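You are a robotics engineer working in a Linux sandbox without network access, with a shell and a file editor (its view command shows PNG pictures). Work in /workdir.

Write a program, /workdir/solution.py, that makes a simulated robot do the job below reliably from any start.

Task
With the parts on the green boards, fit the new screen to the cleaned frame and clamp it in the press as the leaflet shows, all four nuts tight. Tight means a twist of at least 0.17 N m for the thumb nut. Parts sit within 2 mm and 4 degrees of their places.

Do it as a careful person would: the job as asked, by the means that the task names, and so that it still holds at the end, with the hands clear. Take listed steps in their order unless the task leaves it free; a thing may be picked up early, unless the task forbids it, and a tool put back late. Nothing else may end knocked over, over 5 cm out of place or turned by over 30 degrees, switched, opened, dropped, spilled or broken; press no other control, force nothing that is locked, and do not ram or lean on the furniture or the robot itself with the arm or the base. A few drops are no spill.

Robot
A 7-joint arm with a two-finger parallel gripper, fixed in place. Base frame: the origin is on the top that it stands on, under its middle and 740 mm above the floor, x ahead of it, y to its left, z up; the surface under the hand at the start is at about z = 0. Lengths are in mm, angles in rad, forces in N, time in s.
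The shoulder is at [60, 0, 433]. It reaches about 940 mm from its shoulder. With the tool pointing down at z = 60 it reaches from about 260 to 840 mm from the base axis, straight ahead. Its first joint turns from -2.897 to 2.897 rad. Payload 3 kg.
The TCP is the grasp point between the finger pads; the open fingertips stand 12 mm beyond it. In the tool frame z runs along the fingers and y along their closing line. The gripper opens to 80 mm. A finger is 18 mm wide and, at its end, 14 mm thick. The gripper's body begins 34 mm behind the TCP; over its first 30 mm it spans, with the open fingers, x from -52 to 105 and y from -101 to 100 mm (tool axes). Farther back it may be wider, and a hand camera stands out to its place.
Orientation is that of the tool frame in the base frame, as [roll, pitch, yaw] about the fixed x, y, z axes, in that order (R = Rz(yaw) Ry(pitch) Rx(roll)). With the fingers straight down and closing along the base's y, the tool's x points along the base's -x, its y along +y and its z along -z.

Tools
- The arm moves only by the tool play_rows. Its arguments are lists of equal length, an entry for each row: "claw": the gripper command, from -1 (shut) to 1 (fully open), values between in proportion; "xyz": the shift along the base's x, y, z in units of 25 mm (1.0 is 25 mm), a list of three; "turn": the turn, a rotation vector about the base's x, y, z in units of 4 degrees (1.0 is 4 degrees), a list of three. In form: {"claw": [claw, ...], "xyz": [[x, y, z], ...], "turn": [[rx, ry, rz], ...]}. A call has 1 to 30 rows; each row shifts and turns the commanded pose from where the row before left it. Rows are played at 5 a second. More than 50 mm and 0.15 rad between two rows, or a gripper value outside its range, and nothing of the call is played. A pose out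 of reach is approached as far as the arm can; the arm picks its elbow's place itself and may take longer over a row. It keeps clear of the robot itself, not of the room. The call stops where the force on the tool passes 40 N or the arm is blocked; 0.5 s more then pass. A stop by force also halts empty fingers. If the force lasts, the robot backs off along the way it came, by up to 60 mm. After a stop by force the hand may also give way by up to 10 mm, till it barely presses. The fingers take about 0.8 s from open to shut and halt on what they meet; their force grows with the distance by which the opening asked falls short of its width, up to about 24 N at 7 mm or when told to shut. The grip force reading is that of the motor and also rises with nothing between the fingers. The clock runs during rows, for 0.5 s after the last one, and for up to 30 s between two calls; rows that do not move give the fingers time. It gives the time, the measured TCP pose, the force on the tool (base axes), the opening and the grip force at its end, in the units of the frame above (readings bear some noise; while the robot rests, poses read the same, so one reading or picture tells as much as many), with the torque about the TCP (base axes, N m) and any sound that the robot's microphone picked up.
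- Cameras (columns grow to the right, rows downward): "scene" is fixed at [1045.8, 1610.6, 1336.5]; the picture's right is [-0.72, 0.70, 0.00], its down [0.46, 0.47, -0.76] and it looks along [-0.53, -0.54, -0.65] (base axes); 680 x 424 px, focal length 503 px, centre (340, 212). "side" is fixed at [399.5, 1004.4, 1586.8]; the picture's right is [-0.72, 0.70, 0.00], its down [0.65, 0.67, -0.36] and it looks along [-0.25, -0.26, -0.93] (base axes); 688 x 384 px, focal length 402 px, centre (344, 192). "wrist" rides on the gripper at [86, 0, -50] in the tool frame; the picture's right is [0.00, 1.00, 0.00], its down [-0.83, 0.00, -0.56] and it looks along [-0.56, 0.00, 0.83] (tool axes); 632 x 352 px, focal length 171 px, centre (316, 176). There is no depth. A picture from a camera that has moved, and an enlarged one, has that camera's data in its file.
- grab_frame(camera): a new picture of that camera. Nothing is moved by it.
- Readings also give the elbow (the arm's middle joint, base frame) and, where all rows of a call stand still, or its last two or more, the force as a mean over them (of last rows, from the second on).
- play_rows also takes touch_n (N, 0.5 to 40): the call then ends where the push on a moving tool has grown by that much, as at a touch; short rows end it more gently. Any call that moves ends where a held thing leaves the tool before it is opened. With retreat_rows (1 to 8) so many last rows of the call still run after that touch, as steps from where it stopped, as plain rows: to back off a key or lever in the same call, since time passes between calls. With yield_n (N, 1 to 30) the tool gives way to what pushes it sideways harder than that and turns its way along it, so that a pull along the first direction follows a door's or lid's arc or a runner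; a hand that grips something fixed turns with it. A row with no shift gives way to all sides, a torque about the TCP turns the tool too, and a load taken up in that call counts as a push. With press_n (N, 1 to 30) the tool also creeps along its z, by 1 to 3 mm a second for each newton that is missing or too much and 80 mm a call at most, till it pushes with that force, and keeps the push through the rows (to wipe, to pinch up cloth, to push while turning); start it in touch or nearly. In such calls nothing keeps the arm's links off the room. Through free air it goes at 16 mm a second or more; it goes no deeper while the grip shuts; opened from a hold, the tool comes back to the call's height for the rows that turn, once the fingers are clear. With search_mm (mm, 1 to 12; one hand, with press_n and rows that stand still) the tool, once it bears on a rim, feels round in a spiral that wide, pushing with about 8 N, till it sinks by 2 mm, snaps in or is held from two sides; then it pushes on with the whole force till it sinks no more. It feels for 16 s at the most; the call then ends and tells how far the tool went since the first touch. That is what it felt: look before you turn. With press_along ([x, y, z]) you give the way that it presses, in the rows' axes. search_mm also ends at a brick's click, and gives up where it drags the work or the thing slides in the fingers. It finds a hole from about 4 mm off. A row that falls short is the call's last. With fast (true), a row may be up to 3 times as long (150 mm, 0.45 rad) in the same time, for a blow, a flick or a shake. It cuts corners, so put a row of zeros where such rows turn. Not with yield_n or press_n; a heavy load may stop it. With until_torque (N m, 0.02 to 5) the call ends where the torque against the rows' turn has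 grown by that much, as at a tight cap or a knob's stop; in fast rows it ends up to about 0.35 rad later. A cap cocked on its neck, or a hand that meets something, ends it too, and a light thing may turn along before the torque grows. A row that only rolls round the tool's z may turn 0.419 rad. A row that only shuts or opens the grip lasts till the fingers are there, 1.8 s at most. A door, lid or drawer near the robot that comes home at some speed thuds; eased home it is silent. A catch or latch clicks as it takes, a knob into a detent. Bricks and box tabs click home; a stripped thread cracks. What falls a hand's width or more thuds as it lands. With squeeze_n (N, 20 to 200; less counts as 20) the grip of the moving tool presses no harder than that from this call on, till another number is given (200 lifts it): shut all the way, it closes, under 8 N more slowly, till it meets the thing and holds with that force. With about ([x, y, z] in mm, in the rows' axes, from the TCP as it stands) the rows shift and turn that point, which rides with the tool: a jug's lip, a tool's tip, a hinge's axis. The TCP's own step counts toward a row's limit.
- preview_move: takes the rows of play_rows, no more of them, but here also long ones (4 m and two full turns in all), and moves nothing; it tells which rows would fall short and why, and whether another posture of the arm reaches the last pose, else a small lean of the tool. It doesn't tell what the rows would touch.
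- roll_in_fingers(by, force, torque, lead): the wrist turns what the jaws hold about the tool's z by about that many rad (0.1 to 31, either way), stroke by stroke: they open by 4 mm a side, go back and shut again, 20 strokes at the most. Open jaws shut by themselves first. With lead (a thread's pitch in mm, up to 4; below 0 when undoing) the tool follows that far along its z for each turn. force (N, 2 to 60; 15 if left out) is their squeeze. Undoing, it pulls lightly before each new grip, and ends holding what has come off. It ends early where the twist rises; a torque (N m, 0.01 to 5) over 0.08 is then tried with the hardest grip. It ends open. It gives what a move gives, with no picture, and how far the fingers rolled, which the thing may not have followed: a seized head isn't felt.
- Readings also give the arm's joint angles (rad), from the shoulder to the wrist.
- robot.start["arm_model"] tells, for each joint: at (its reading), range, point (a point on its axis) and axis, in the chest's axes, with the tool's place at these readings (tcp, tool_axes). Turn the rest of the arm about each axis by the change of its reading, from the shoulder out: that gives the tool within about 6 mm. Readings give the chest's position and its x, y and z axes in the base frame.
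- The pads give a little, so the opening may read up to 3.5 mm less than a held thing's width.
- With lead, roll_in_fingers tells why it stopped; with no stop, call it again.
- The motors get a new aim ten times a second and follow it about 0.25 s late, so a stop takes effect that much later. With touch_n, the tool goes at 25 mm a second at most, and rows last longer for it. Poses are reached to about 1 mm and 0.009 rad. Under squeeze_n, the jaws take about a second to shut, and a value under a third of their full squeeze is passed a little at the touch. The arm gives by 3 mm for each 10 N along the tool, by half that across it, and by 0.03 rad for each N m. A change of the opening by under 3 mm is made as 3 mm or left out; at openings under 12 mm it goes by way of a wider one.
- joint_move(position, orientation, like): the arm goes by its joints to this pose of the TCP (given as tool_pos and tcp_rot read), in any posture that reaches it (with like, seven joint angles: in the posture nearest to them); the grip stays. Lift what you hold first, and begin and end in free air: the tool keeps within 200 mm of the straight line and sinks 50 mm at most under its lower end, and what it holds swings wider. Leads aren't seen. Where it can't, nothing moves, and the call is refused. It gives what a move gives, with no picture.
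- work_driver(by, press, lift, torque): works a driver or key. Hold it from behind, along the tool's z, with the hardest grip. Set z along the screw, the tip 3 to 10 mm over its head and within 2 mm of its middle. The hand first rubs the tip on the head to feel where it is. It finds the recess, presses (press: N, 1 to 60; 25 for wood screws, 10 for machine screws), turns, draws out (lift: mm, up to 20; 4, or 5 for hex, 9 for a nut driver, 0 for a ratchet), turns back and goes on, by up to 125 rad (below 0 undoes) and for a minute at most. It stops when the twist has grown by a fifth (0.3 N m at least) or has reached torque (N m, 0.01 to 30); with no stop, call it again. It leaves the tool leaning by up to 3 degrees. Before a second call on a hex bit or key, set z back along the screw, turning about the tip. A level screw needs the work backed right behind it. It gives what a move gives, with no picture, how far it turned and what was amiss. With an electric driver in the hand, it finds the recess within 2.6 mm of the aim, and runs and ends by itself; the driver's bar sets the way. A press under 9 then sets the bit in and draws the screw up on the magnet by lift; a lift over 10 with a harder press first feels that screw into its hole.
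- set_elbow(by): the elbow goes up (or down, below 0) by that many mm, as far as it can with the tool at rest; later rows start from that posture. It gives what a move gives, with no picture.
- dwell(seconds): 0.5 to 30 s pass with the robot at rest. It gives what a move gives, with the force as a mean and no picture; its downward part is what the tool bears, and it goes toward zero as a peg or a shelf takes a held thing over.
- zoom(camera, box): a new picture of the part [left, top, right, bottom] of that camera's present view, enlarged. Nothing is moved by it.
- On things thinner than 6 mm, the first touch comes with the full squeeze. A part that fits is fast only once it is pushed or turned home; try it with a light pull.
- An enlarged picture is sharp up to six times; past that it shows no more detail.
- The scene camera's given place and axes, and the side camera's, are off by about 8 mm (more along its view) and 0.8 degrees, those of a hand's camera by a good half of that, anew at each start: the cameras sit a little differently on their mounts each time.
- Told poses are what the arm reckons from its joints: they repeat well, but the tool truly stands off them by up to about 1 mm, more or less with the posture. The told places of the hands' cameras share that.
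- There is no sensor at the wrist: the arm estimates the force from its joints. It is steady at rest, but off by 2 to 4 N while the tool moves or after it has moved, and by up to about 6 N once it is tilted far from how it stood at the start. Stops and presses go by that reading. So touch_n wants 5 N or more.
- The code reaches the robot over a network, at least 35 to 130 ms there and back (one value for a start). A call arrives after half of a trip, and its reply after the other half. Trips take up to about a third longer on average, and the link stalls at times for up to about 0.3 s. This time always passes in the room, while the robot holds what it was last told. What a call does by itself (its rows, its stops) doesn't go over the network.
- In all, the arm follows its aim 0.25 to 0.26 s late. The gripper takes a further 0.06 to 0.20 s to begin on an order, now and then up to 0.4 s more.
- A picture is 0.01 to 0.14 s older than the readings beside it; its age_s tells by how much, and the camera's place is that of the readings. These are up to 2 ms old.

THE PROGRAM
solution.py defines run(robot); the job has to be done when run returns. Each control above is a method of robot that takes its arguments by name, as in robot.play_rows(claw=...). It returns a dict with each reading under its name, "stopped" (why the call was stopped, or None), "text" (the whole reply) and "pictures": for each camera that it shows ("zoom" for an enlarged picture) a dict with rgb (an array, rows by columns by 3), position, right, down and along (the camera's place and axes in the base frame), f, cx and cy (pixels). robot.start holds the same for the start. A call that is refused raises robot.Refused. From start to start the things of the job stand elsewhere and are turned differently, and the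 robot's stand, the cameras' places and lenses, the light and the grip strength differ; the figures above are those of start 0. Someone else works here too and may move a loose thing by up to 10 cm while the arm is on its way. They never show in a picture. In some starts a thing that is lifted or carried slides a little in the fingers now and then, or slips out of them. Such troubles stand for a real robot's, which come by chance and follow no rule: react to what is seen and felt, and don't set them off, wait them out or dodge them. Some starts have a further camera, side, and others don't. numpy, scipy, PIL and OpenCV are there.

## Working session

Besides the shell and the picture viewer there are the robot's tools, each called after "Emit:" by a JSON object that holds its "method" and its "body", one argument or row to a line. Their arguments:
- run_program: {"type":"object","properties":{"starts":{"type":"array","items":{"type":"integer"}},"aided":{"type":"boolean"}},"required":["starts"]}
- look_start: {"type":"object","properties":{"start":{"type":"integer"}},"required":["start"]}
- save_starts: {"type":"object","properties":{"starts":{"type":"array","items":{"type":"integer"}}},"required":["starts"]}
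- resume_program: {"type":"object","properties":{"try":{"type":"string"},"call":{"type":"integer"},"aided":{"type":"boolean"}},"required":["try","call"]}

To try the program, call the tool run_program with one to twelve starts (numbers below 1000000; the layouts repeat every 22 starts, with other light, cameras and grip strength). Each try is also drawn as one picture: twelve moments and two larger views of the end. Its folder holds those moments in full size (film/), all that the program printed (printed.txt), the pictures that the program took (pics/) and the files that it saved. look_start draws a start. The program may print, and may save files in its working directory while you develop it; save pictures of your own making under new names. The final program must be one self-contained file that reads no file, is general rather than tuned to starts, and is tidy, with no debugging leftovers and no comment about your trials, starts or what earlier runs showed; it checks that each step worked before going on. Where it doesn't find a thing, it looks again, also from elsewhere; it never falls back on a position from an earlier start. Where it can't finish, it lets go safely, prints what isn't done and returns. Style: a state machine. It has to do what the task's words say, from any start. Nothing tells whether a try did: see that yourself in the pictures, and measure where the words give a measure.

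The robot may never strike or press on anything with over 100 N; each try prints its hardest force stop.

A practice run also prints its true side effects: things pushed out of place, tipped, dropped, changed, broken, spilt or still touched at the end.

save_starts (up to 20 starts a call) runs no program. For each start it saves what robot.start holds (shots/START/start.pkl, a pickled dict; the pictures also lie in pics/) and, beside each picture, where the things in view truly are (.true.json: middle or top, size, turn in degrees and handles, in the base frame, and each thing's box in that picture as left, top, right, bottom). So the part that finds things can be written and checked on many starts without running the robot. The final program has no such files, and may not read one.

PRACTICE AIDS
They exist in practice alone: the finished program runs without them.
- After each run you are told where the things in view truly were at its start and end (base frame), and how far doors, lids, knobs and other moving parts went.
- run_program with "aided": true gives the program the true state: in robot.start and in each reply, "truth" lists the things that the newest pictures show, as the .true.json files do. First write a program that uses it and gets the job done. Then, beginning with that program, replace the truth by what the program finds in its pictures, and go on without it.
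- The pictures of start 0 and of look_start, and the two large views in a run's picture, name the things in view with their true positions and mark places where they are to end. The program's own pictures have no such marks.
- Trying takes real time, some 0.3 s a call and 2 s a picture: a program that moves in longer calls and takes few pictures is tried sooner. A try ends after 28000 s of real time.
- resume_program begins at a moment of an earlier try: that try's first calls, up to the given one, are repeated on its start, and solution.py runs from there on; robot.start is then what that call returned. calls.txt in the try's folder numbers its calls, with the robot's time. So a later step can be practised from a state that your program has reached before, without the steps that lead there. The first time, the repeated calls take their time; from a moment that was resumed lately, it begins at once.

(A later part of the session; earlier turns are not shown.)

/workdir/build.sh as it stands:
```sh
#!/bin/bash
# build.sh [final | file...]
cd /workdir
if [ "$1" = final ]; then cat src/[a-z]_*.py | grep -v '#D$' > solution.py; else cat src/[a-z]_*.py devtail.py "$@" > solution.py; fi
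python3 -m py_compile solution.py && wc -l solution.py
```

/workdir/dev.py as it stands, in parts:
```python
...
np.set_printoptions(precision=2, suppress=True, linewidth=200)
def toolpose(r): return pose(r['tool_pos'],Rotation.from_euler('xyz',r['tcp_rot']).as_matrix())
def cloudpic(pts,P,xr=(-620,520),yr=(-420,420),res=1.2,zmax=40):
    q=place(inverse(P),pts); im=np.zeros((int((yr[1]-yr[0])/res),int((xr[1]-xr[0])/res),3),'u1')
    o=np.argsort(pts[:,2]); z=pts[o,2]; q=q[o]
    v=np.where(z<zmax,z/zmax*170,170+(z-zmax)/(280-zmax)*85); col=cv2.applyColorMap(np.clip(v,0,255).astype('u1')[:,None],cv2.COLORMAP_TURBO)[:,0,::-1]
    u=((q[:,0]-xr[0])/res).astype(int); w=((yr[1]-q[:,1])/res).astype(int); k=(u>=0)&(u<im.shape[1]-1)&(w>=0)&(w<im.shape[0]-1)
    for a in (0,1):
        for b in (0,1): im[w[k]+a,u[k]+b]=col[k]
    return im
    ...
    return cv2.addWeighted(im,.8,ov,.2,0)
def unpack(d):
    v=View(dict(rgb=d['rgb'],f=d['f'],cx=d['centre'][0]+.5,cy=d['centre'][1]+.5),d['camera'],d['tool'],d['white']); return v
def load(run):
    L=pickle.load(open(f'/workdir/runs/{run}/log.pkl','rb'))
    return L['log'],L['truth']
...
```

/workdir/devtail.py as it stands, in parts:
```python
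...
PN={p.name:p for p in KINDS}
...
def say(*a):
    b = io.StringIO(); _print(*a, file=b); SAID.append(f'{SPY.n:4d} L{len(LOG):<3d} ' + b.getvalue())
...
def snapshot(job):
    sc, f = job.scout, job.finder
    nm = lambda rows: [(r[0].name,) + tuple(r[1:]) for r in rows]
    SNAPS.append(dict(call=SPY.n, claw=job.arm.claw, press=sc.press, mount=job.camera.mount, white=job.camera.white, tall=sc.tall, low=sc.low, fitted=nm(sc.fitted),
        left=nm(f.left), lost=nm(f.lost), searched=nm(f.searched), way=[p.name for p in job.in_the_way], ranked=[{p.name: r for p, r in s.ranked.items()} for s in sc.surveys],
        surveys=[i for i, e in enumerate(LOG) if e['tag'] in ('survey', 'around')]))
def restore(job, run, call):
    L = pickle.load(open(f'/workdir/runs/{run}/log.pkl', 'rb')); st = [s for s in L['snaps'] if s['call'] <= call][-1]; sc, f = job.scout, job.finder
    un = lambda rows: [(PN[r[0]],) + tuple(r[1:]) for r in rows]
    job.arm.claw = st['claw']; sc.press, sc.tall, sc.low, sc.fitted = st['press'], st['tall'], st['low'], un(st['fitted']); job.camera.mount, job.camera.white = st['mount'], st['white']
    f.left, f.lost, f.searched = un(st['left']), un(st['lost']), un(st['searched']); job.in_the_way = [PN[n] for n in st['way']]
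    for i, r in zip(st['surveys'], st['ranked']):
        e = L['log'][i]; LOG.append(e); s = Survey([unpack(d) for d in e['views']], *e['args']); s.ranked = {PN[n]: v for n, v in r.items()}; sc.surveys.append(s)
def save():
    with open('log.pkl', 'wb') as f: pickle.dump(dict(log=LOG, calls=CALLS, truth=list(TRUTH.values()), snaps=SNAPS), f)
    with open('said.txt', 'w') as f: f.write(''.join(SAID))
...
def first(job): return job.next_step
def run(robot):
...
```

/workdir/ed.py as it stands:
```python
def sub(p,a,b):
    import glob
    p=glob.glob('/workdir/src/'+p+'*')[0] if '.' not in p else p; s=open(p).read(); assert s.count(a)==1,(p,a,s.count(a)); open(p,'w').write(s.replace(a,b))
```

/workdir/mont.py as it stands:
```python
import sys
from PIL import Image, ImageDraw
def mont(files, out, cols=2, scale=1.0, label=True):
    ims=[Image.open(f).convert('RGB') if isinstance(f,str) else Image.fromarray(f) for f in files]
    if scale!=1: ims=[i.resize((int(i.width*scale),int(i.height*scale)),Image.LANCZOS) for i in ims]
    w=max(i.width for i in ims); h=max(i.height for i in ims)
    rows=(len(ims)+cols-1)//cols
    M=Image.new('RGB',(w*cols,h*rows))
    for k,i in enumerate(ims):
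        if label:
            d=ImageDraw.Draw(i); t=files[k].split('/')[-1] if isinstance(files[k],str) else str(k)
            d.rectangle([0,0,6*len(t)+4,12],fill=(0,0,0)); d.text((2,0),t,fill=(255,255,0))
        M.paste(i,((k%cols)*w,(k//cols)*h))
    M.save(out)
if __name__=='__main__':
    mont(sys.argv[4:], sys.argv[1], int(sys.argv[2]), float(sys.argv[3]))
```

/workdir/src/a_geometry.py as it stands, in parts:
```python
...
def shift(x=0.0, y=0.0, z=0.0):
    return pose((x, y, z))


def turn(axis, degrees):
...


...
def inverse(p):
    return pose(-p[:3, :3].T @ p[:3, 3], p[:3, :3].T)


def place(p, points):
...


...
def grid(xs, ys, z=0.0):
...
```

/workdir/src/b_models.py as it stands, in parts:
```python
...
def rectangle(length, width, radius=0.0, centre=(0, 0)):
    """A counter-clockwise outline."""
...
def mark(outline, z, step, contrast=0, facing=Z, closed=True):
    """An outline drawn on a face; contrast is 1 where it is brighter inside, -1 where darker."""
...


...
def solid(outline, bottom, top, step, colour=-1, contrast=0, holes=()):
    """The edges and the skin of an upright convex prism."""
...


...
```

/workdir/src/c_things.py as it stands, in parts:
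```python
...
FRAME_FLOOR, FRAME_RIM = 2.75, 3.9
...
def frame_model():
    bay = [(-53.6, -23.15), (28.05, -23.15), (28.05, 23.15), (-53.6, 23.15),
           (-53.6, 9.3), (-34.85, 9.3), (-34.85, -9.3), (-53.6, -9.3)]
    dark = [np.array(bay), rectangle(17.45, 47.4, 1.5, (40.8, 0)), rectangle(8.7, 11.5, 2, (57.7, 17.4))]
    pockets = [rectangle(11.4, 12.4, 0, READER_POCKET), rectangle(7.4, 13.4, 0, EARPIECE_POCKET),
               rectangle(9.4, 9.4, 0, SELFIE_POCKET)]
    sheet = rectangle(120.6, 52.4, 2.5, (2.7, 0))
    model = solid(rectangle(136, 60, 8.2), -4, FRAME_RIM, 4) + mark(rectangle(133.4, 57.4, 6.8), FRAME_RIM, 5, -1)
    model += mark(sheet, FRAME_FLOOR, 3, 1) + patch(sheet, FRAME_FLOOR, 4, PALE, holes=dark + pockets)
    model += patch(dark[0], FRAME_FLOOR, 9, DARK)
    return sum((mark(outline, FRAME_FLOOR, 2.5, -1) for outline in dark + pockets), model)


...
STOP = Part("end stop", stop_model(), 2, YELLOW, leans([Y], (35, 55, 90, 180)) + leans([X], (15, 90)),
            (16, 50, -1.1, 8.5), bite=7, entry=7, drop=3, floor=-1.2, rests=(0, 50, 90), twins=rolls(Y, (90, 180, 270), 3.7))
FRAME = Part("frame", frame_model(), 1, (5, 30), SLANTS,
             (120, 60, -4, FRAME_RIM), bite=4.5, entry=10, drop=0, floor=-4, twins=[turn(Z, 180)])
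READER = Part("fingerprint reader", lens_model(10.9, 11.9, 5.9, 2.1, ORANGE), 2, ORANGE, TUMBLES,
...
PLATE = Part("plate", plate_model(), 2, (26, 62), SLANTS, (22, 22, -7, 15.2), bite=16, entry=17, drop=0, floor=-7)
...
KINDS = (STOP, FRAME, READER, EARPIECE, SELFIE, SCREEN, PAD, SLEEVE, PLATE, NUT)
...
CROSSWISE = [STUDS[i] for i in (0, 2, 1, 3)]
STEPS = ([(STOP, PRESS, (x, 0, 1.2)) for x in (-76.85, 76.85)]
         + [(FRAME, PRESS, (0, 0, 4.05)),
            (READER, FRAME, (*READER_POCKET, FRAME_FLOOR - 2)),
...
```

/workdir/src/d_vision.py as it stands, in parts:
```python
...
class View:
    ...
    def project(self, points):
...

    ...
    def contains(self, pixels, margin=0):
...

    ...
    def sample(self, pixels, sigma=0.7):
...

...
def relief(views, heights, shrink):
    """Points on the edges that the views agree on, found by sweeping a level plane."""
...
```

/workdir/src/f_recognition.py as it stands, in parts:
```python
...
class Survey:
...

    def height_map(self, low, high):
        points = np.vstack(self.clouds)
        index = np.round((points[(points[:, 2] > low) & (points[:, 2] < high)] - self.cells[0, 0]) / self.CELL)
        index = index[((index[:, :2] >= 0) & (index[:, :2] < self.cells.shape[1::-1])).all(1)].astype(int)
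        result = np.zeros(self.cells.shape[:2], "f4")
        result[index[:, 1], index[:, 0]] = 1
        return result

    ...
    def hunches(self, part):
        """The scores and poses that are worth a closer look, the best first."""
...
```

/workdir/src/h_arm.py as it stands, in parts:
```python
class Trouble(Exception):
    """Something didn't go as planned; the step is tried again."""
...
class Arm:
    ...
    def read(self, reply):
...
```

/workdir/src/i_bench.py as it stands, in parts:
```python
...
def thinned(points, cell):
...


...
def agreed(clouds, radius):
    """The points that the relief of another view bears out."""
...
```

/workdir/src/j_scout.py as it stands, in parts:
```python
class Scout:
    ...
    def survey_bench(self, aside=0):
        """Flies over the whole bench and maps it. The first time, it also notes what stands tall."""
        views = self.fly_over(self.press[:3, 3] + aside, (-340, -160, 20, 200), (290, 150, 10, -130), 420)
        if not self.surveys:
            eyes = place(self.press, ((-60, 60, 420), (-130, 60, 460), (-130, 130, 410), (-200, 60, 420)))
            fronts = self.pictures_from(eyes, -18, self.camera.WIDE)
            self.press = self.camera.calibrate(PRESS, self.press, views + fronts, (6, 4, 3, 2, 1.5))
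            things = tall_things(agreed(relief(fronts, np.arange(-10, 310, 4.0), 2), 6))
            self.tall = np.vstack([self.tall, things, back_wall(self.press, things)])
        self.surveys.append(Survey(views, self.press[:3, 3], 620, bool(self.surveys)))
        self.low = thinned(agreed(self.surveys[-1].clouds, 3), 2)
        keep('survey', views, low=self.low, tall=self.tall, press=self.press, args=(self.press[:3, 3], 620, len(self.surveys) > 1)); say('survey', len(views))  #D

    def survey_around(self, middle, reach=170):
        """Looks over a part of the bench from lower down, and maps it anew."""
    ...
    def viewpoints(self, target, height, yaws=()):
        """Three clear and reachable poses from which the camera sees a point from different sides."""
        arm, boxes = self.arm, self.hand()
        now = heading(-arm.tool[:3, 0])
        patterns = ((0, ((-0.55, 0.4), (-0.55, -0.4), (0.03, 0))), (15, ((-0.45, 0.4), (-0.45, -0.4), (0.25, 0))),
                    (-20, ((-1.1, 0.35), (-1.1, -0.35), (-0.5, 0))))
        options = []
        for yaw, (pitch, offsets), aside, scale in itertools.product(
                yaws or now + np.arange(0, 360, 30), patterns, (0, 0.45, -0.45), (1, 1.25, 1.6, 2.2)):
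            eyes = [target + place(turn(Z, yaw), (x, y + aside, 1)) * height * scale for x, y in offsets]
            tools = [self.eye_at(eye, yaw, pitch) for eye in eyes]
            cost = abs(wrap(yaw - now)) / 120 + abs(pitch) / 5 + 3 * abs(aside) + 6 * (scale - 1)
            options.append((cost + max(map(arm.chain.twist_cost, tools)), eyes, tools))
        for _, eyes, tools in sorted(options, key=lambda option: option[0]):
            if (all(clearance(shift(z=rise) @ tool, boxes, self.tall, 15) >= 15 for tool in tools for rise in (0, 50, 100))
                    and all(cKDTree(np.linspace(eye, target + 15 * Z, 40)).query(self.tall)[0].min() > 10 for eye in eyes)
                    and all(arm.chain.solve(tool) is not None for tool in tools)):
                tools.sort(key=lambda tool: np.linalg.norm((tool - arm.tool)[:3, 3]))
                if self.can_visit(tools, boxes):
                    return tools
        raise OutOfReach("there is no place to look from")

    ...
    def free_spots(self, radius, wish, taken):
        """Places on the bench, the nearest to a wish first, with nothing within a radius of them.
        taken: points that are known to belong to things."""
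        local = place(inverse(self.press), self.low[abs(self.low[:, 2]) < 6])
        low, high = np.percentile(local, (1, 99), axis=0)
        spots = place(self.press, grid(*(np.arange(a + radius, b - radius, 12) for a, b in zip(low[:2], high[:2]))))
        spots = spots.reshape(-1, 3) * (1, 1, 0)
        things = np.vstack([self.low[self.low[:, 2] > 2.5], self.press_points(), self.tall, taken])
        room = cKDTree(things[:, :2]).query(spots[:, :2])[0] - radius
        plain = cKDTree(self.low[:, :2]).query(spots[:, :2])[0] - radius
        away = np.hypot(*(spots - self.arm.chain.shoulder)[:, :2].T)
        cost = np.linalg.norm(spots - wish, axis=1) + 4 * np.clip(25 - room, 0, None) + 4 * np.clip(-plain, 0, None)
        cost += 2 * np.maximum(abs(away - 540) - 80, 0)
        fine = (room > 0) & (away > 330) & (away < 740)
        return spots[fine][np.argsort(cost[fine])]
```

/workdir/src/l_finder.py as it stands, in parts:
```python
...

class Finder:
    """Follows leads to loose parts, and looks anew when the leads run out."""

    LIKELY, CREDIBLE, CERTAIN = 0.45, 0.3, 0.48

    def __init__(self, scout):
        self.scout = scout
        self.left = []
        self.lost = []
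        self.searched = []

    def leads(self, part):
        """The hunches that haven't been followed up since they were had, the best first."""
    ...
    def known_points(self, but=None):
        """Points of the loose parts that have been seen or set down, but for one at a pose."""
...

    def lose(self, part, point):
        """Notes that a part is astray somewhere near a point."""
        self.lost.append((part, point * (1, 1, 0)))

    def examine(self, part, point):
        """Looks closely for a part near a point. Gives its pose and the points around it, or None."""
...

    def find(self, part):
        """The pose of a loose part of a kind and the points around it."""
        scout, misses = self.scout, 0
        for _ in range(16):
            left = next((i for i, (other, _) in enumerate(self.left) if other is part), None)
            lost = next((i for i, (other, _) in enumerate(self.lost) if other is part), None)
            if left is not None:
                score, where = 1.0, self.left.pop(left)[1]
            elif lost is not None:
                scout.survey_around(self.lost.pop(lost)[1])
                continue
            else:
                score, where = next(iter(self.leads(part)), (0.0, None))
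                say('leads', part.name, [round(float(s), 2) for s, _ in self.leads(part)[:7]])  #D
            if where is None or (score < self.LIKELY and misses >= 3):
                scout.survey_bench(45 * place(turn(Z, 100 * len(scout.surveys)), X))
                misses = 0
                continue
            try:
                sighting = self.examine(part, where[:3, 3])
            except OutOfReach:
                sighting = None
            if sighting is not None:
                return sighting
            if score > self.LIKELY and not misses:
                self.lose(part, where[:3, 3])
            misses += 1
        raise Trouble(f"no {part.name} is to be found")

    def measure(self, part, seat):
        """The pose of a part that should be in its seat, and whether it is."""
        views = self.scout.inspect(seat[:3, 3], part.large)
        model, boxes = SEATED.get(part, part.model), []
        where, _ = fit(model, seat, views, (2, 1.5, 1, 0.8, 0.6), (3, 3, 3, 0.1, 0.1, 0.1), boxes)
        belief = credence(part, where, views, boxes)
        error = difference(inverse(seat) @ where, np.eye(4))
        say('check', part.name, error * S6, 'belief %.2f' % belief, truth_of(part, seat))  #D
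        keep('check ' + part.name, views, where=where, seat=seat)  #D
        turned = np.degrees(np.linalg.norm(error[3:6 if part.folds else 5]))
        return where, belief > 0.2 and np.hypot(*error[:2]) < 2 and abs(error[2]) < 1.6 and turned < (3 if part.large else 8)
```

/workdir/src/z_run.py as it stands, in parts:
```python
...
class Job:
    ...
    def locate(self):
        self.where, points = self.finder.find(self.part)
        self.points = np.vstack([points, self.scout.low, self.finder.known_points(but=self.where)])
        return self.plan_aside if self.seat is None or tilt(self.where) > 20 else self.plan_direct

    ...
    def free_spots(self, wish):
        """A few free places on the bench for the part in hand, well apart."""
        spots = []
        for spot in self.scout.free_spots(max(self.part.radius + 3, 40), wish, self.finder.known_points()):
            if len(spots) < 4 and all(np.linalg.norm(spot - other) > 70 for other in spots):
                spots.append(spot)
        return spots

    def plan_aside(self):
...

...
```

```bash
cd /workdir; head -75 runs/024_start5/said.txt | cut -c1-200; head -30 runs/024_start2/said.txt | cut -c1-200
```

```text
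  45 L1   survey 16
  62 L1   press [494.9 148.9  12.3] 44.92605935738363
  62 L1   STEP 0 plate park
  62 L1   leads plate [0.6, 0.57, 0.51, 0.45, 0.44, 0.34, 0.3]
  69 L1   examine plate [707.8 311.4  28.2] -> [706.8 312.9  29.6] tilt 0 belief 0.66 T[,0.2,-0.9,,0.4] t1 y0
  69 L2   plan plate cost 0.0 w 22 gap 4 [ 0.0 -0.0 11.2] lean 0 0
  70 L2     spot [202.2 261.0 -12.3] tilt 0
  74 L2     pre [-0.0 -0.1 -0.0] belief 0.42 T[,0.2,-0.9,,0.4] t1 y0
  77 L3     at [ 0.1 -0.0  0.2] [-1.3  1.0  0.1]
  78 L3     shut 20.8 [-0.3  0.7  0.2]
  85 L3     down 0.7 [-1.1  1.0  1.3]
 104 L4   around [706.8 312.9  29.6] 8
 104 L4   STEP 0 end stop 
 104 L4   leads end stop [1.35, 1.34, 0.48, 0.45, 0.42, 0.37, 0.36]
 116 L4   examine end stop [ 401.6 -107.9   13.0] -> [ 400.4 -107.2   14.6] tilt 3 belief 0.85 T[-0.4,,0.2,-0.6] t3 y0
 116 L5   plan end stop cost 8.2 w 16 gap 4 [ 0.0  0.0 13.5] lean 3 0
 121 L5     pre [-0.1  0.0  0.1] belief 0.73 T[-0.4,,0.2,-0.6] t3 y0
 123 L6     at [ 0.2  0.2 -0.1] [ 1.1  0.6 -0.6]
 124 L6     shut 15.0 [0.8 0.1 0.0]
 129 L6     hand [-0.0  0.0 -0.0 -0.0 -0.1  0.1] belief 0.69 loose [ 0.3 -0.2  0.1] T[-0.2,-0.3,,0.3] t0 y0
 140 L7     above [-0.0  0.1  8.3  0.1  0.1 -0.0] least 0.0
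 142 L7     down False [-0.0  0.0  0.4  0.0  0.2 -0.0] [0.0 1.6 2.7]
 155 L7   check end stop [-0.6  0.2  0.6 -0.1  0.2 -0.1] belief 0.83 T[0.6,0.4,0.5] t0 y0
 155 L8   STEP 1 end stop 
 155 L8   leads end stop [1.34, 0.48, 0.45, 0.42, 0.37, 0.36, 0.35]
 163 L8   examine end stop [365.4 151.9   8.5] -> [363.8 153.3   9.0] tilt 0 belief 0.85 T[,0.2,-0.3,,0.0] t0 y0
 163 L9   plan end stop cost 8.0 w 16 gap 4 [-0.0 -0.0 13.5] lean 0 0
 168 L9     pre [ 0.1 -0.0  0.1] belief 0.64 T[,0.2,-0.3,,0.0] t0 y0
 170 L10    at [-0.5  0.2 -0.2] [-0.3  1.0  0.8]
 171 L10    shut 15.0 [-0.2  1.1  0.8]
 177 L10    hand [ 0.0  0.0  0.0  0.0 -0.0 -0.1] belief 0.70 loose [ 0.1  0.0 -0.0] T[-0.2,-0.3,-0.1] t0 y0
 179 L11    above [ 0.1  0.3  8.6 -0.2 -0.1  0.2] least 0.0
 180 L11    down False [ 0.0  0.0  0.4  0.2  0.0 -0.2] [-0.5  0.8  3.2]
 193 L11  check end stop [ 0.2  0.2  0.5  0.1 -0.2 -0.3] belief 0.85 T[-0.3,-0.2,,0.5] t0 y0
 193 L12  STEP 2 frame 
 193 L12  leads frame [0.7, 0.65, 0.46, 0.43, 0.4, 0.38, 0.36]
 200 L12  examine frame [629.8 415.4  12.9] -> [627.9 414.1  18.3] tilt 0 belief 0.73 T[,0.1,-0.1,-1.3] t0 y-179
 200 L13  plan frame cost 8.2 w 60 gap 4 [-0.0  0.0 12.3] lean 0 0
 205 L13    pre [-0.6  0.1 -0.0] belief 0.64 T[,0.1,-0.1,-1.3] t0 y-179
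 211 L14    at [ 0.3 -0.6 -0.4] [-1.2  0.3 -0.6]
 212 L14    shut 59.2 [-0.7  0.1 -0.4]
 217 L14    hand [ 0.4  0.1  0.4 -0.1 -0.3 -0.1] belief 0.65 loose [ 0.4  0.4 -0.2] T[,0.0,,0.1,-1.0] t0 y-179
 222 L15    above [-0.1 -0.1 11.5 -0.2  0.3 -0.0] least 0.0
 223 L15    down True [-0.3 -0.4  0.5 -0.1  0.1 -0.0] [-1.0  0.9  2.4]
 233 L15  check frame [ 0.4 -0.7  0.5 -0.1 -0.1 -0.0] belief 0.70 T[,1.1,,0.1,-0.3] t0 y-179
 233 L16  STEP 3 fingerprint reader 
 233 L16  leads fingerprint reader [0.54, 0.32, 0.31, 0.29, 0.26, 0.26, 0.26]
 240 L16  examine fingerprint reader [391.6 196.4   2.0] -> [390.4 197.9   2.1] tilt 0 belief 0.55 T[,0.6,,0.1,-0.1] t0 y0
 240 L17  plan fingerprint reader cost 11.4 w 12 gap 4 [-0.0  0.0 12.7] lean 0 0
 245 L17    pre [0.4 0.3 0.1] belief 0.38 T[,0.6,,0.1,-0.1] t0 y0
 247 L18    at [0.4 0.0 0.2] [1.0 0.8 1.6]
 248 L18    shut 10.6 [0.9 1.0 1.7]
 253 L18    hand [ 0.1  0.0  0.1 -0.0  1.1  0.0] belief 0.44 loose [-0.5  0.5  1.7] T[-0.5,-0.2,,0.3] t0 y0
 265 L19    above [-0.1  0.1  6.2  0.2  0.2 -0.1] least 3.5
 266 L19    down False [-0.0  0.1  2.0 -0.2 -0.2 -0.1] [-0.6  0.8  0.5]
 276 L19  check fingerprint reader [ 0.3  0.1 -1.0 -0.4 -3.8 -0.5] belief 0.35 T[,0.4,,0.3,-0.6] t0 y0
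 276 L20  STEP 4 earpiece 
 276 L20  leads earpiece [0.88, 0.82, 0.81, 0.81, 0.79, 0.79, 0.78]
 283 L20  examine earpiece [591.5 170.1   4.7] -> [589.5 167.4   3.7] tilt 98 belief 0.20 T[-331.5,-110.4,,,11.3] t0 y-86
 301 L22  around [591.5 170.1   0.0] 9
 301 L22  leads earpiece [0.96, 0.83, 0.82, 0.81, 0.81, 0.79, 0.79]
 308 L22  examine earpiece [606.7 328.3  10.3] -> [609.9 323.0   5.7] tilt 94 belief 0.24 T[-351.9,-266.0,,,,9.3] t0 y25
 308 L23  Traceback (most recent call last):
  File "solution.py", line 2014, in run
    job.run(first(job) if RESUME else job.map_bench)
    ~~~~~~~^^^^^^^^^^^^^^^^^^^^^^^^^^^^^^^^^^^^^^^^^
  File "solution.py", line 1787, in run
    state = state()
  File "solution.py", line 1828, in locate
    self.where, points = self.finder.find(self.part)
                         ~~~~~~~~~~~~~~~~^^^^^^^^^^^
  File "solution.py", line 1627, in find
    sighting = self.examine(part, where[:3, 3])
  File "solution.py", line 1587, in examine
    views = self.scout.inspect(point, part.large, yaws)
  44 L1   survey 15
  61 L1   press [294.1 404.2  12.0] 90.05658014345181
  61 L1   STEP 0 plate park
  61 L1   leads plate [0.77, 0.53, 0.5, 0.48, 0.47, 0.4, 0.35]
  69 L1   examine plate [347.2 728.1  24.2] -> [346.5 727.3  28.7] tilt 1 belief 0.65 T[0.5,0.7,1.3] t1 y0
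  69 L2   >> Trouble: there is no way to take hold of the plate
  69 L2     in state plan_aside
  69 L2   leads plate [0.53, 0.5, 0.48, 0.47, 0.4, 0.35, 0.12]
  76 L2   examine plate [279.2 672.1  12.2] -> [296.8 673.6  20.3] tilt 10 belief 0.14 T[50.2,54.4,,9.7] t1 y41
  92 L4   around [279.2 672.1   0.0] 8
  92 L4   leads plate [0.63, 0.61, 0.58, 0.5, 0.48, 0.47, 0.4]
  99 L4   examine plate [345.2 728.1  28.2] -> [346.5 727.6  28.4] tilt 0 belief 0.67 T[0.5,0.4,1.6] t1 y0
  99 L5   >> Trouble: there is no way to take hold of the plate
  99 L5     in state plan_aside
  99 L5   leads plate [0.61, 0.58, 0.5, 0.48, 0.47, 0.4, 0.35]
 106 L5   examine plate [207.2 662.1  12.2] -> [210.9 662.4  18.3] tilt 6 belief 0.16 T[136.1,,65.6,,11.7] t1 y39
 124 L7   around [207.2 662.1   0.0] 9
 124 L7   leads plate [0.6, 0.58, 0.5, 0.48, 0.47, 0.43, 0.4]
 131 L7   examine plate [347.2 728.1  20.2] -> [346.4 727.0  28.3] tilt 0 belief 0.68 T[0.6,1.0,1.7] t1 y0
 131 L8   >> Trouble: there is no way to take hold of the plate
 131 L8     in state plan_aside
 131 L8   leads plate [0.58, 0.5, 0.48, 0.47, 0.43, 0.4, 0.35]
 138 L8   examine plate [309.2 668.1  12.2] -> [309.4 641.8  10.7] tilt 0 belief 0.21 T[37.6,86.2,19.3] t1 y-50
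 138 L9   Traceback (most recent call last):
  File "solution.py", line 2014, in run
    job.run(first(job) if RESUME else job.map_bench)
    ~~~~~~~^^^^^^^^^^^^^^^^^^^^^^^^^^^^^^^^^^^^^^^^^
  File "solution.py", line 1787, in run
    state = state()
  File "solution.py", line 1828, in locate
```

```bash
cd /workdir && cat > off.py <<'EOF'
import glob,pickle,time,os,sys,re
for _f in sorted(glob.glob('/workdir/src/[a-z]_*.py')): exec(compile(open(_f).read(),_f,'exec'))
exec(compile(open('/workdir/devtail.py').read(),'devtail.py','exec'))
_d=open('/workdir/dev.py').read(); exec(_d[_d.index('def toolpose'):_d.index('def unpack')])
from mont import mont
print=_print; say=_print
def keep(*a,**k): pass
def views(e): return [unpack(d) for d in e['views']]
def u8(v): return np.clip(v.rgb,0,255).astype('u1')
def load(run): return pickle.load(open(f'/workdir/runs/{run}/log.pkl','rb'))
class Fake:
    class Refused(Exception): pass
    def __init__(s,start): s.start=start; s.n=0
    def preview_move(s,**k): return {'text':''}
def offline(run,call=None):
    global SPY
    L=load(run); st=L.get('start') or pickle.load(open(f"/workdir/shots/{run.split('start')[1]}/start.pkl",'rb'))
    SPY=Fake(st); job=Job(SPY)
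    if call: restore(job,run,call)
    return job,L['log']
def cloud(V): return thinned(agreed(relief(V, np.arange(-4, 50, 1.0), 2), 1.5), 1.5)
EOF
python3 - <<'EOF'
from ed import sub
sub('devtail.py',"snaps=SNAPS)","snaps=SNAPS, start={**SPY.start, 'pictures': {'wrist': SPY.start['pictures']['wrist']}})")
sub('j_',"yaws or now + np.arange(0, 360, 30), patterns","yaws if len(yaws) else now + np.arange(0, 360, 30), patterns")
EOF
cat > t.py <<'EOF'
exec(open('off.py').read())
job,L=offline('024_start2',62); sc=job.scout
e=L[1]; w=e['where']; job.part=PLATE; job.where=w
t=time.time(); K=job.finder.known_points(); print('known',len(K),time.time()-t)
for p in KINDS: print(p.name,[(round(s,2),) for s,_ in job.finder.leads(p)[:8]])
print(job.free_spots(w[:3,3]))
print(len(sc.free_spots(86,w[:3,3],np.zeros((0,3)))))
im=cloudpic(np.vstack([sc.low,sc.tall[sc.tall[:,2]<250]]),sc.press); im2=cloudpic(K,sc.press)
mont([im,im2],'v/a.png',2,0.8,label=False)
EOF
python3 t.py
```

```text
known 102659 75.72755765914917
end stop [(np.float32(1.34),), (np.float32(1.3),), (np.float32(0.37),), (np.float32(0.37),), (np.float32(0.36),), (np.float32(0.35),), (np.float32(0.33),), (np.float32(0.33),)]
frame [(np.float32(0.65),), (np.float32(0.49),), (np.float32(0.44),), (np.float32(0.42),), (np.float32(0.42),), (np.float32(0.4),), (np.float32(0.36),), (np.float32(0.28),)]
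fingerprint reader [(np.float32(0.76),), (np.float32(0.24),)]
earpiece [(np.float32(0.72),), (np.float32(0.35),), (np.float32(0.24),), (np.float32(0.21),), (np.float32(0.19),), (np.float32(0.18),), (np.float32(0.17),), (np.float32(0.17),)]
selfie camera [(np.float32(1.11),), (np.float32(0.94),), (np.float32(0.53),), (np.float32(0.32),), (np.float32(0.22),), (np.float32(0.22),), (np.float32(0.21),), (np.float32(0.18),)]
screen [(np.float32(0.36),), (np.float32(0.35),), (np.float32(0.32),), (np.float32(0.3),), (np.float32(0.3),), (np.float32(0.3),), (np.float32(0.29),), (np.float32(0.28),)]
pad [(np.float32(1.38),), (np.float32(0.41),), (np.float32(0.26),)]
sleeve [(np.float32(1.25),), (np.float32(1.24),), (np.float32(1.23),), (np.float32(1.21),), (np.float32(0.89),), (np.float32(0.83),), (np.float32(0.81),), (np.float32(0.8),)]
plate [(np.float32(0.77),), (np.float32(0.53),), (np.float32(0.5),), (np.float32(0.48),), (np.float32(0.47),), (np.float32(0.4),), (np.float32(0.35),), (np.float32(0.12),)]
thumb nut [(np.float32(1.4),), (np.float32(1.37),), (np.float32(1.28),), (np.float32(1.2),), (np.float32(0.88),), (np.float32(0.87),), (np.float32(0.86),), (np.float32(0.83),)]
[]
0
```

View /workdir/v/a.png

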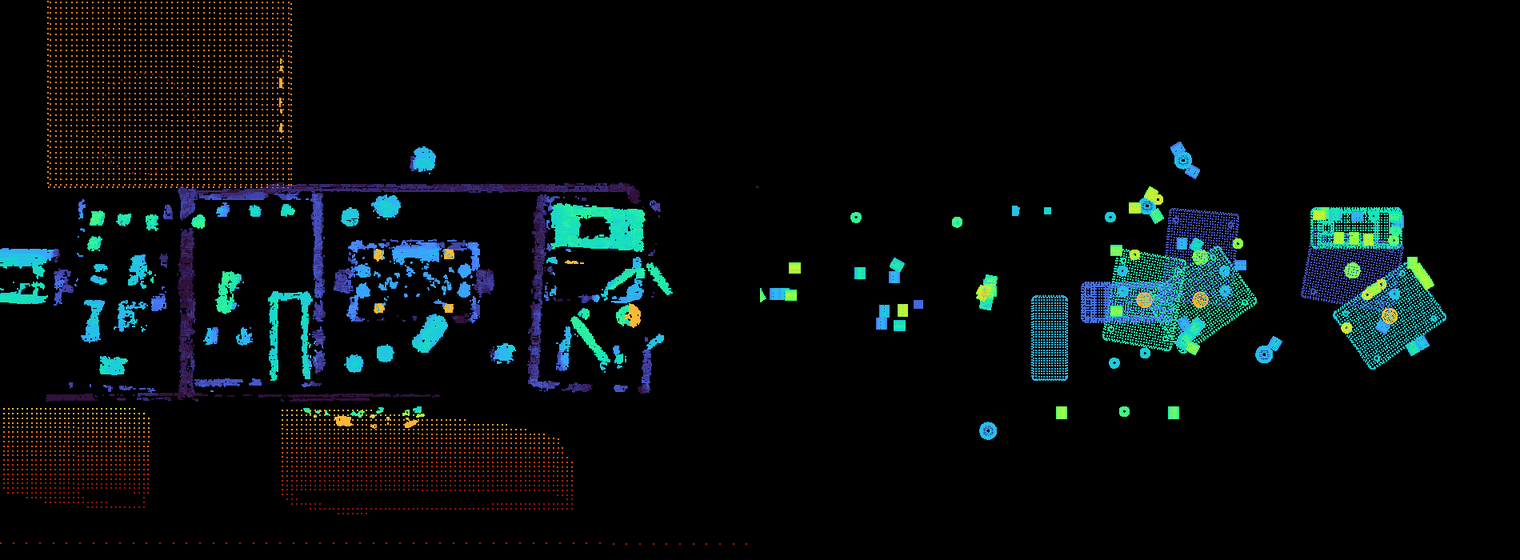

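```bash
cd /workdir && cat > t.py <<'EOF'
exec(open('off.py').read())
ims=[]
for run in ('024_start2','024_start5'):
    L=load(run)['log']; e=L[0]; V=views(e); P=e['press']
    G=place(P@shift(z=-12),grid(np.arange(-700,650,2.),np.arange(520,-450,-2.)))
    tot=np.zeros(G.shape,'f4'); n=np.zeros(G.shape[:2])
    for v in V:
        px=v.project(G); c=v.contains(px); tot+=v.sample(px)*c[...,None]; n+=c
    im=np.clip(tot/np.maximum(n,1)[...,None],0,255).astype('u1')
    for y in range(-400,501,100): cv2.putText(im,str(y),(0,int((520-y)/2)),0,.4,(255,0,0))
    for x in range(-600,601,100): cv2.putText(im,str(x),(int((x+700)/2),10),0,.4,(255,0,0))
    ims.append(im)
    for pt in ((0,250),(200,250),(300,300),(400,0),(150,100),(0,-150),(-250,0),(480,0),(0,380),(200,380)): print(pt,im[int((520-pt[1])/2),int((pt[0]+700)/2)],end='; ')
    print()
mont(ims,'v/a.png',2,1,label=False)
EOF
python3 t.py
```

```text
(0, 250) [207 216 230]; (200, 250) [219 228 242]; (300, 300) [228 237 252]; (400, 0) [223 230 244]; (150, 100) [168 165 156]; (0, -150) [160 155 145]; (-250, 0) [108 166 142]; (480, 0) [71 74 82]; (0, 380) [195 205 220]; (200, 380) [209 218 233]; 
(0, 250) [219 222 221]; (200, 250) [234 237 233]; (300, 300) [239 240 236]; (400, 0) [236 238 231]; (150, 100) [175 166 149]; (0, -150) [148 139 123]; (-250, 0) [101 155 127]; (480, 0) [82 83 85]; (0, 380) [215 220 221]; (200, 380) [231 234 232]; 
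```

View /workdir/v/a.png

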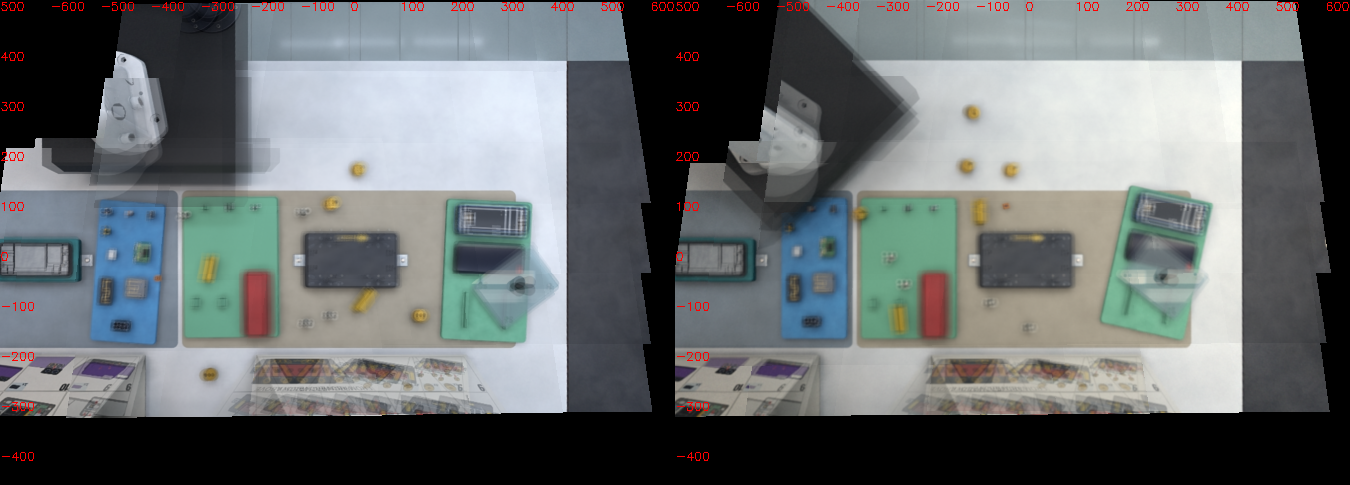

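```bash
cd /workdir && python3 - <<'EOF'
from ed import sub
sub('j_',"(290, 150, 10, -130), 420)","(280, 140, 0, -140), 420)")
sub('j_','''        local = place(inverse(self.press), self.low[abs(self.low[:, 2]) < 6])
        low, high = np.percentile(local, (1, 99), axis=0)
        spots = place(self.press, grid(*(np.arange(a + radius, b - radius, 12) for a, b in zip(low[:2], high[:2]))))
''','''        low, high = np.percentile(place(inverse(self.press), self.surveys[0].bare_top()), (1, 99), axis=0)
        inset = radius + 30
        spots = place(self.press, grid(*(np.arange(a + inset, b - inset, 12) for a, b in zip(low[:2], high[:2]))))
''')
sub('f_','''    def height_map(''','''    def bare_top(self):
        """Points of the largest white part of the bench."""
        cells = self.cells[::3, ::3] * (1, 1, 0)
        seen = [np.where(view.contains(view.project(cells)), view.sample(view.project(cells), 2).min(2), 0)
                for view in self.views]
        light = np.sum(seen, 0) / np.maximum(np.count_nonzero(seen, 0), 1)
        white = cv2.erode(np.uint8(light > 0.83 * np.percentile(light, 97)), np.ones((5, 5), "u1"))
        labels = cv2.connectedComponents(white)[1]
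        return cells[labels == 1 + np.bincount(labels.ravel())[1:].argmax()]

    def height_map(''')
sub('c_','''    model = solid(rectangle(136, 60, 8.2), -4, FRAME_RIM, 4) + mark(rectangle(133.4, 57.4, 6.8), FRAME_RIM, 5, -1)
''','''    recess = rectangle(133.4, 57.4, 6.8)
    model = solid(rectangle(136, 60, 8.2), -4, FRAME_RIM, 4, holes=[recess]) + mark(recess, FRAME_RIM, 5, -1)
''')
sub('c_',"(x, 0, 1.2))","(x, 0, 1.5))"); sub('c_',"(0, 0, 4.05))","(0, 0, 4.3))")
sub('c_',"floor=-1.2,","floor=-1.4,"); sub('c_',"floor=-4,","floor=-4.2,")
s=open('src/l_finder.py').read()
a=s.index('    LIKELY, CREDIBLE'); b=s.index('    def lose(')
s=s[:a]+'''    CREDIBLE, CERTAIN = 0.33, 0.48

    def __init__(self, scout):
        self.scout = scout
        self.left, self.lost, self.missed, self.searched = [], [], [], []
        self.strayed = set()

    def leads(self, part):
        """The hunches that haven't been followed up since they were had, the best first."""
        fitted = [where[:3, 3] for other, where in self.scout.fitted if other is part]
        surveys = self.scout.surveys[:1 if part.home and part not in self.strayed else None]
        result = []
        for age, survey in enumerate(surveys):
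            stale = fitted + [point for other, point, since in self.searched if other is part and since > age]
            result += [(score, where) for score, where in survey.hunches(part)
                       if all(np.hypot(*(where[:3, 3] - point)[:2]) > 4 + 0.5 * part.radius for point in stale)]
        return sorted(result, key=lambda lead: -lead[0])

    def left_points(self):
        """Points of the parts that have been set down on the bench."""
        return np.vstack([np.zeros((0, 3))] + [place(where, part.points) for part, where in self.left])

'''+s[b:]
s=s.replace('''        self.lost.append((part, point * (1, 1, 0)))
''','''        self.lost.append((part, point * (1, 1, 0)))
        self.strayed.add(part)
''')
a=s.index('    def find('); b=s.index('    def measure(')
s=s[:a]+'''    def find(self, part):
        """The pose of a loose part of a kind and the points around it."""
        scout = self.scout
        for misses in range(18):
            score, where = np.inf, take_note(self.left, part)
            if where is None:
                if misses in (2, 5, 13) and any(other is part for other, _ in self.missed):
                    self.lose(part, take_note(self.missed, part))
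                astray = take_note(self.lost, part)
                if astray is not None:
                    scout.survey_around(astray)
                if misses in (8, 15) or not self.leads(part):
                    scout.survey_bench(45 * place(turn(Z, 100 * len(scout.surveys)), X))
                score, where = next(iter(self.leads(part)), (0.0, None))
                say('leads', part.name, [round(float(s), 2) for s, _ in self.leads(part)[:7]])  #D
            if where is None:
                break
            try:
                sighting = self.examine(part, where[:3, 3])
            except OutOfReach:
                sighting = None
            if sighting is not None:
                return sighting
            if score == np.inf:
                self.lose(part, where[:3, 3])
            else:
                self.missed.append((part, where[:3, 3]))
        raise Trouble(f"no {part.name} is to be found")

'''+s[b:]
s=s.replace('''class Finder:''','''def take_note(notes, part):
    """Takes the oldest note on a kind of part from a list; None if there is none."""
    index = next((i for i, (other, _) in enumerate(notes) if other is part), None)
    return None if index is None else notes.pop(index)[1]


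class Finder:''')
open('src/l_finder.py','w').write(s)
sub('z_',"self.finder.known_points(but=self.where)])","self.finder.left_points()])")
sub('z_',"wish, self.finder.known_points())","wish, self.finder.left_points())")
sub('devtail.py',"searched=nm(f.searched),","searched=nm(f.searched), missed=nm(f.missed), strayed=[p.name for p in f.strayed],")
sub('devtail.py',"job.in_the_way = [PN","f.missed = un(st.get('missed', [])); f.strayed = {PN[n] for n in st.get('strayed', [])}; job.in_the_way = [PN")
EOF
cat > t.py <<'EOF'
exec(open('off.py').read())
for run in ('024_start2','024_start5'):
    job,L=offline(run,62); sc=job.scout
    e=L[1]; w=e['where']; job.part=PLATE; job.where=w
    print(np.percentile(place(inverse(sc.press), sc.surveys[0].bare_top()), (1, 99), axis=0))
    print(place(inverse(sc.press),job.free_spots(w[:3,3])))
    job.points=np.vstack([cloud(views(e)),sc.low]); job.arm.can_follow=lambda s:True; t=time.time(); print(job.plan_aside(),time.time()-t)
EOF
python3 t.py && ./build.sh
```

```text
[[-151.9   36.5  -12.0]
 [ 418.1  384.6  -12.0]]
[[218.1 238.5 -12.0]
 [146.1 238.5 -12.0]
 [290.1 238.5 -12.0]]
plan plate cost 1.1 w 22 gap 4 [-0.1  1.0 11.4] lean 7 8
  spot [218.1 238.5 -12.0] tilt 0
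<bound method Job.pick of <__main__.Job object at 0x7f4444c68440>> 8.228544235229492
[[-181.8 -277.0  -12.3]
 [ 412.5  380.2  -12.3]]
[[200.2 261.0 -12.3]
 [128.2 237.0 -12.3]
 [ 56.2 261.0 -12.3]
 [272.2 249.0 -12.3]]
plan plate cost 0.0 w 22 gap 4 [ 0.0 -0.0 11.2] lean 0 0
  spot [200.2 261.0 -12.3] tilt 0
<bound method Job.pick of <__main__.Job object at 0x7f4444bc3c50>> 0.3775339126586914
2032 solution.py
```

```bash
cd /workdir && python3 - <<'EOF'
from ed import sub
sub('j_','''        low, high = np.percentile(place(inverse(self.press), self.surveys[0].bare_top()), (1, 99), axis=0)
''','''        extents = [np.percentile(place(inverse(self.press), points), (2, 98), axis=0)
                   for points in (self.surveys[0].bare_top(), self.low[abs(self.low[:, 2]) < 4])]
        low, high = np.min(extents, (0, 1)), np.max(extents, (0, 1))
''')
sub('j_',"inset = radius + 30","inset = radius + 15")
EOF
./build.sh
```

```text
2034 solution.py
```

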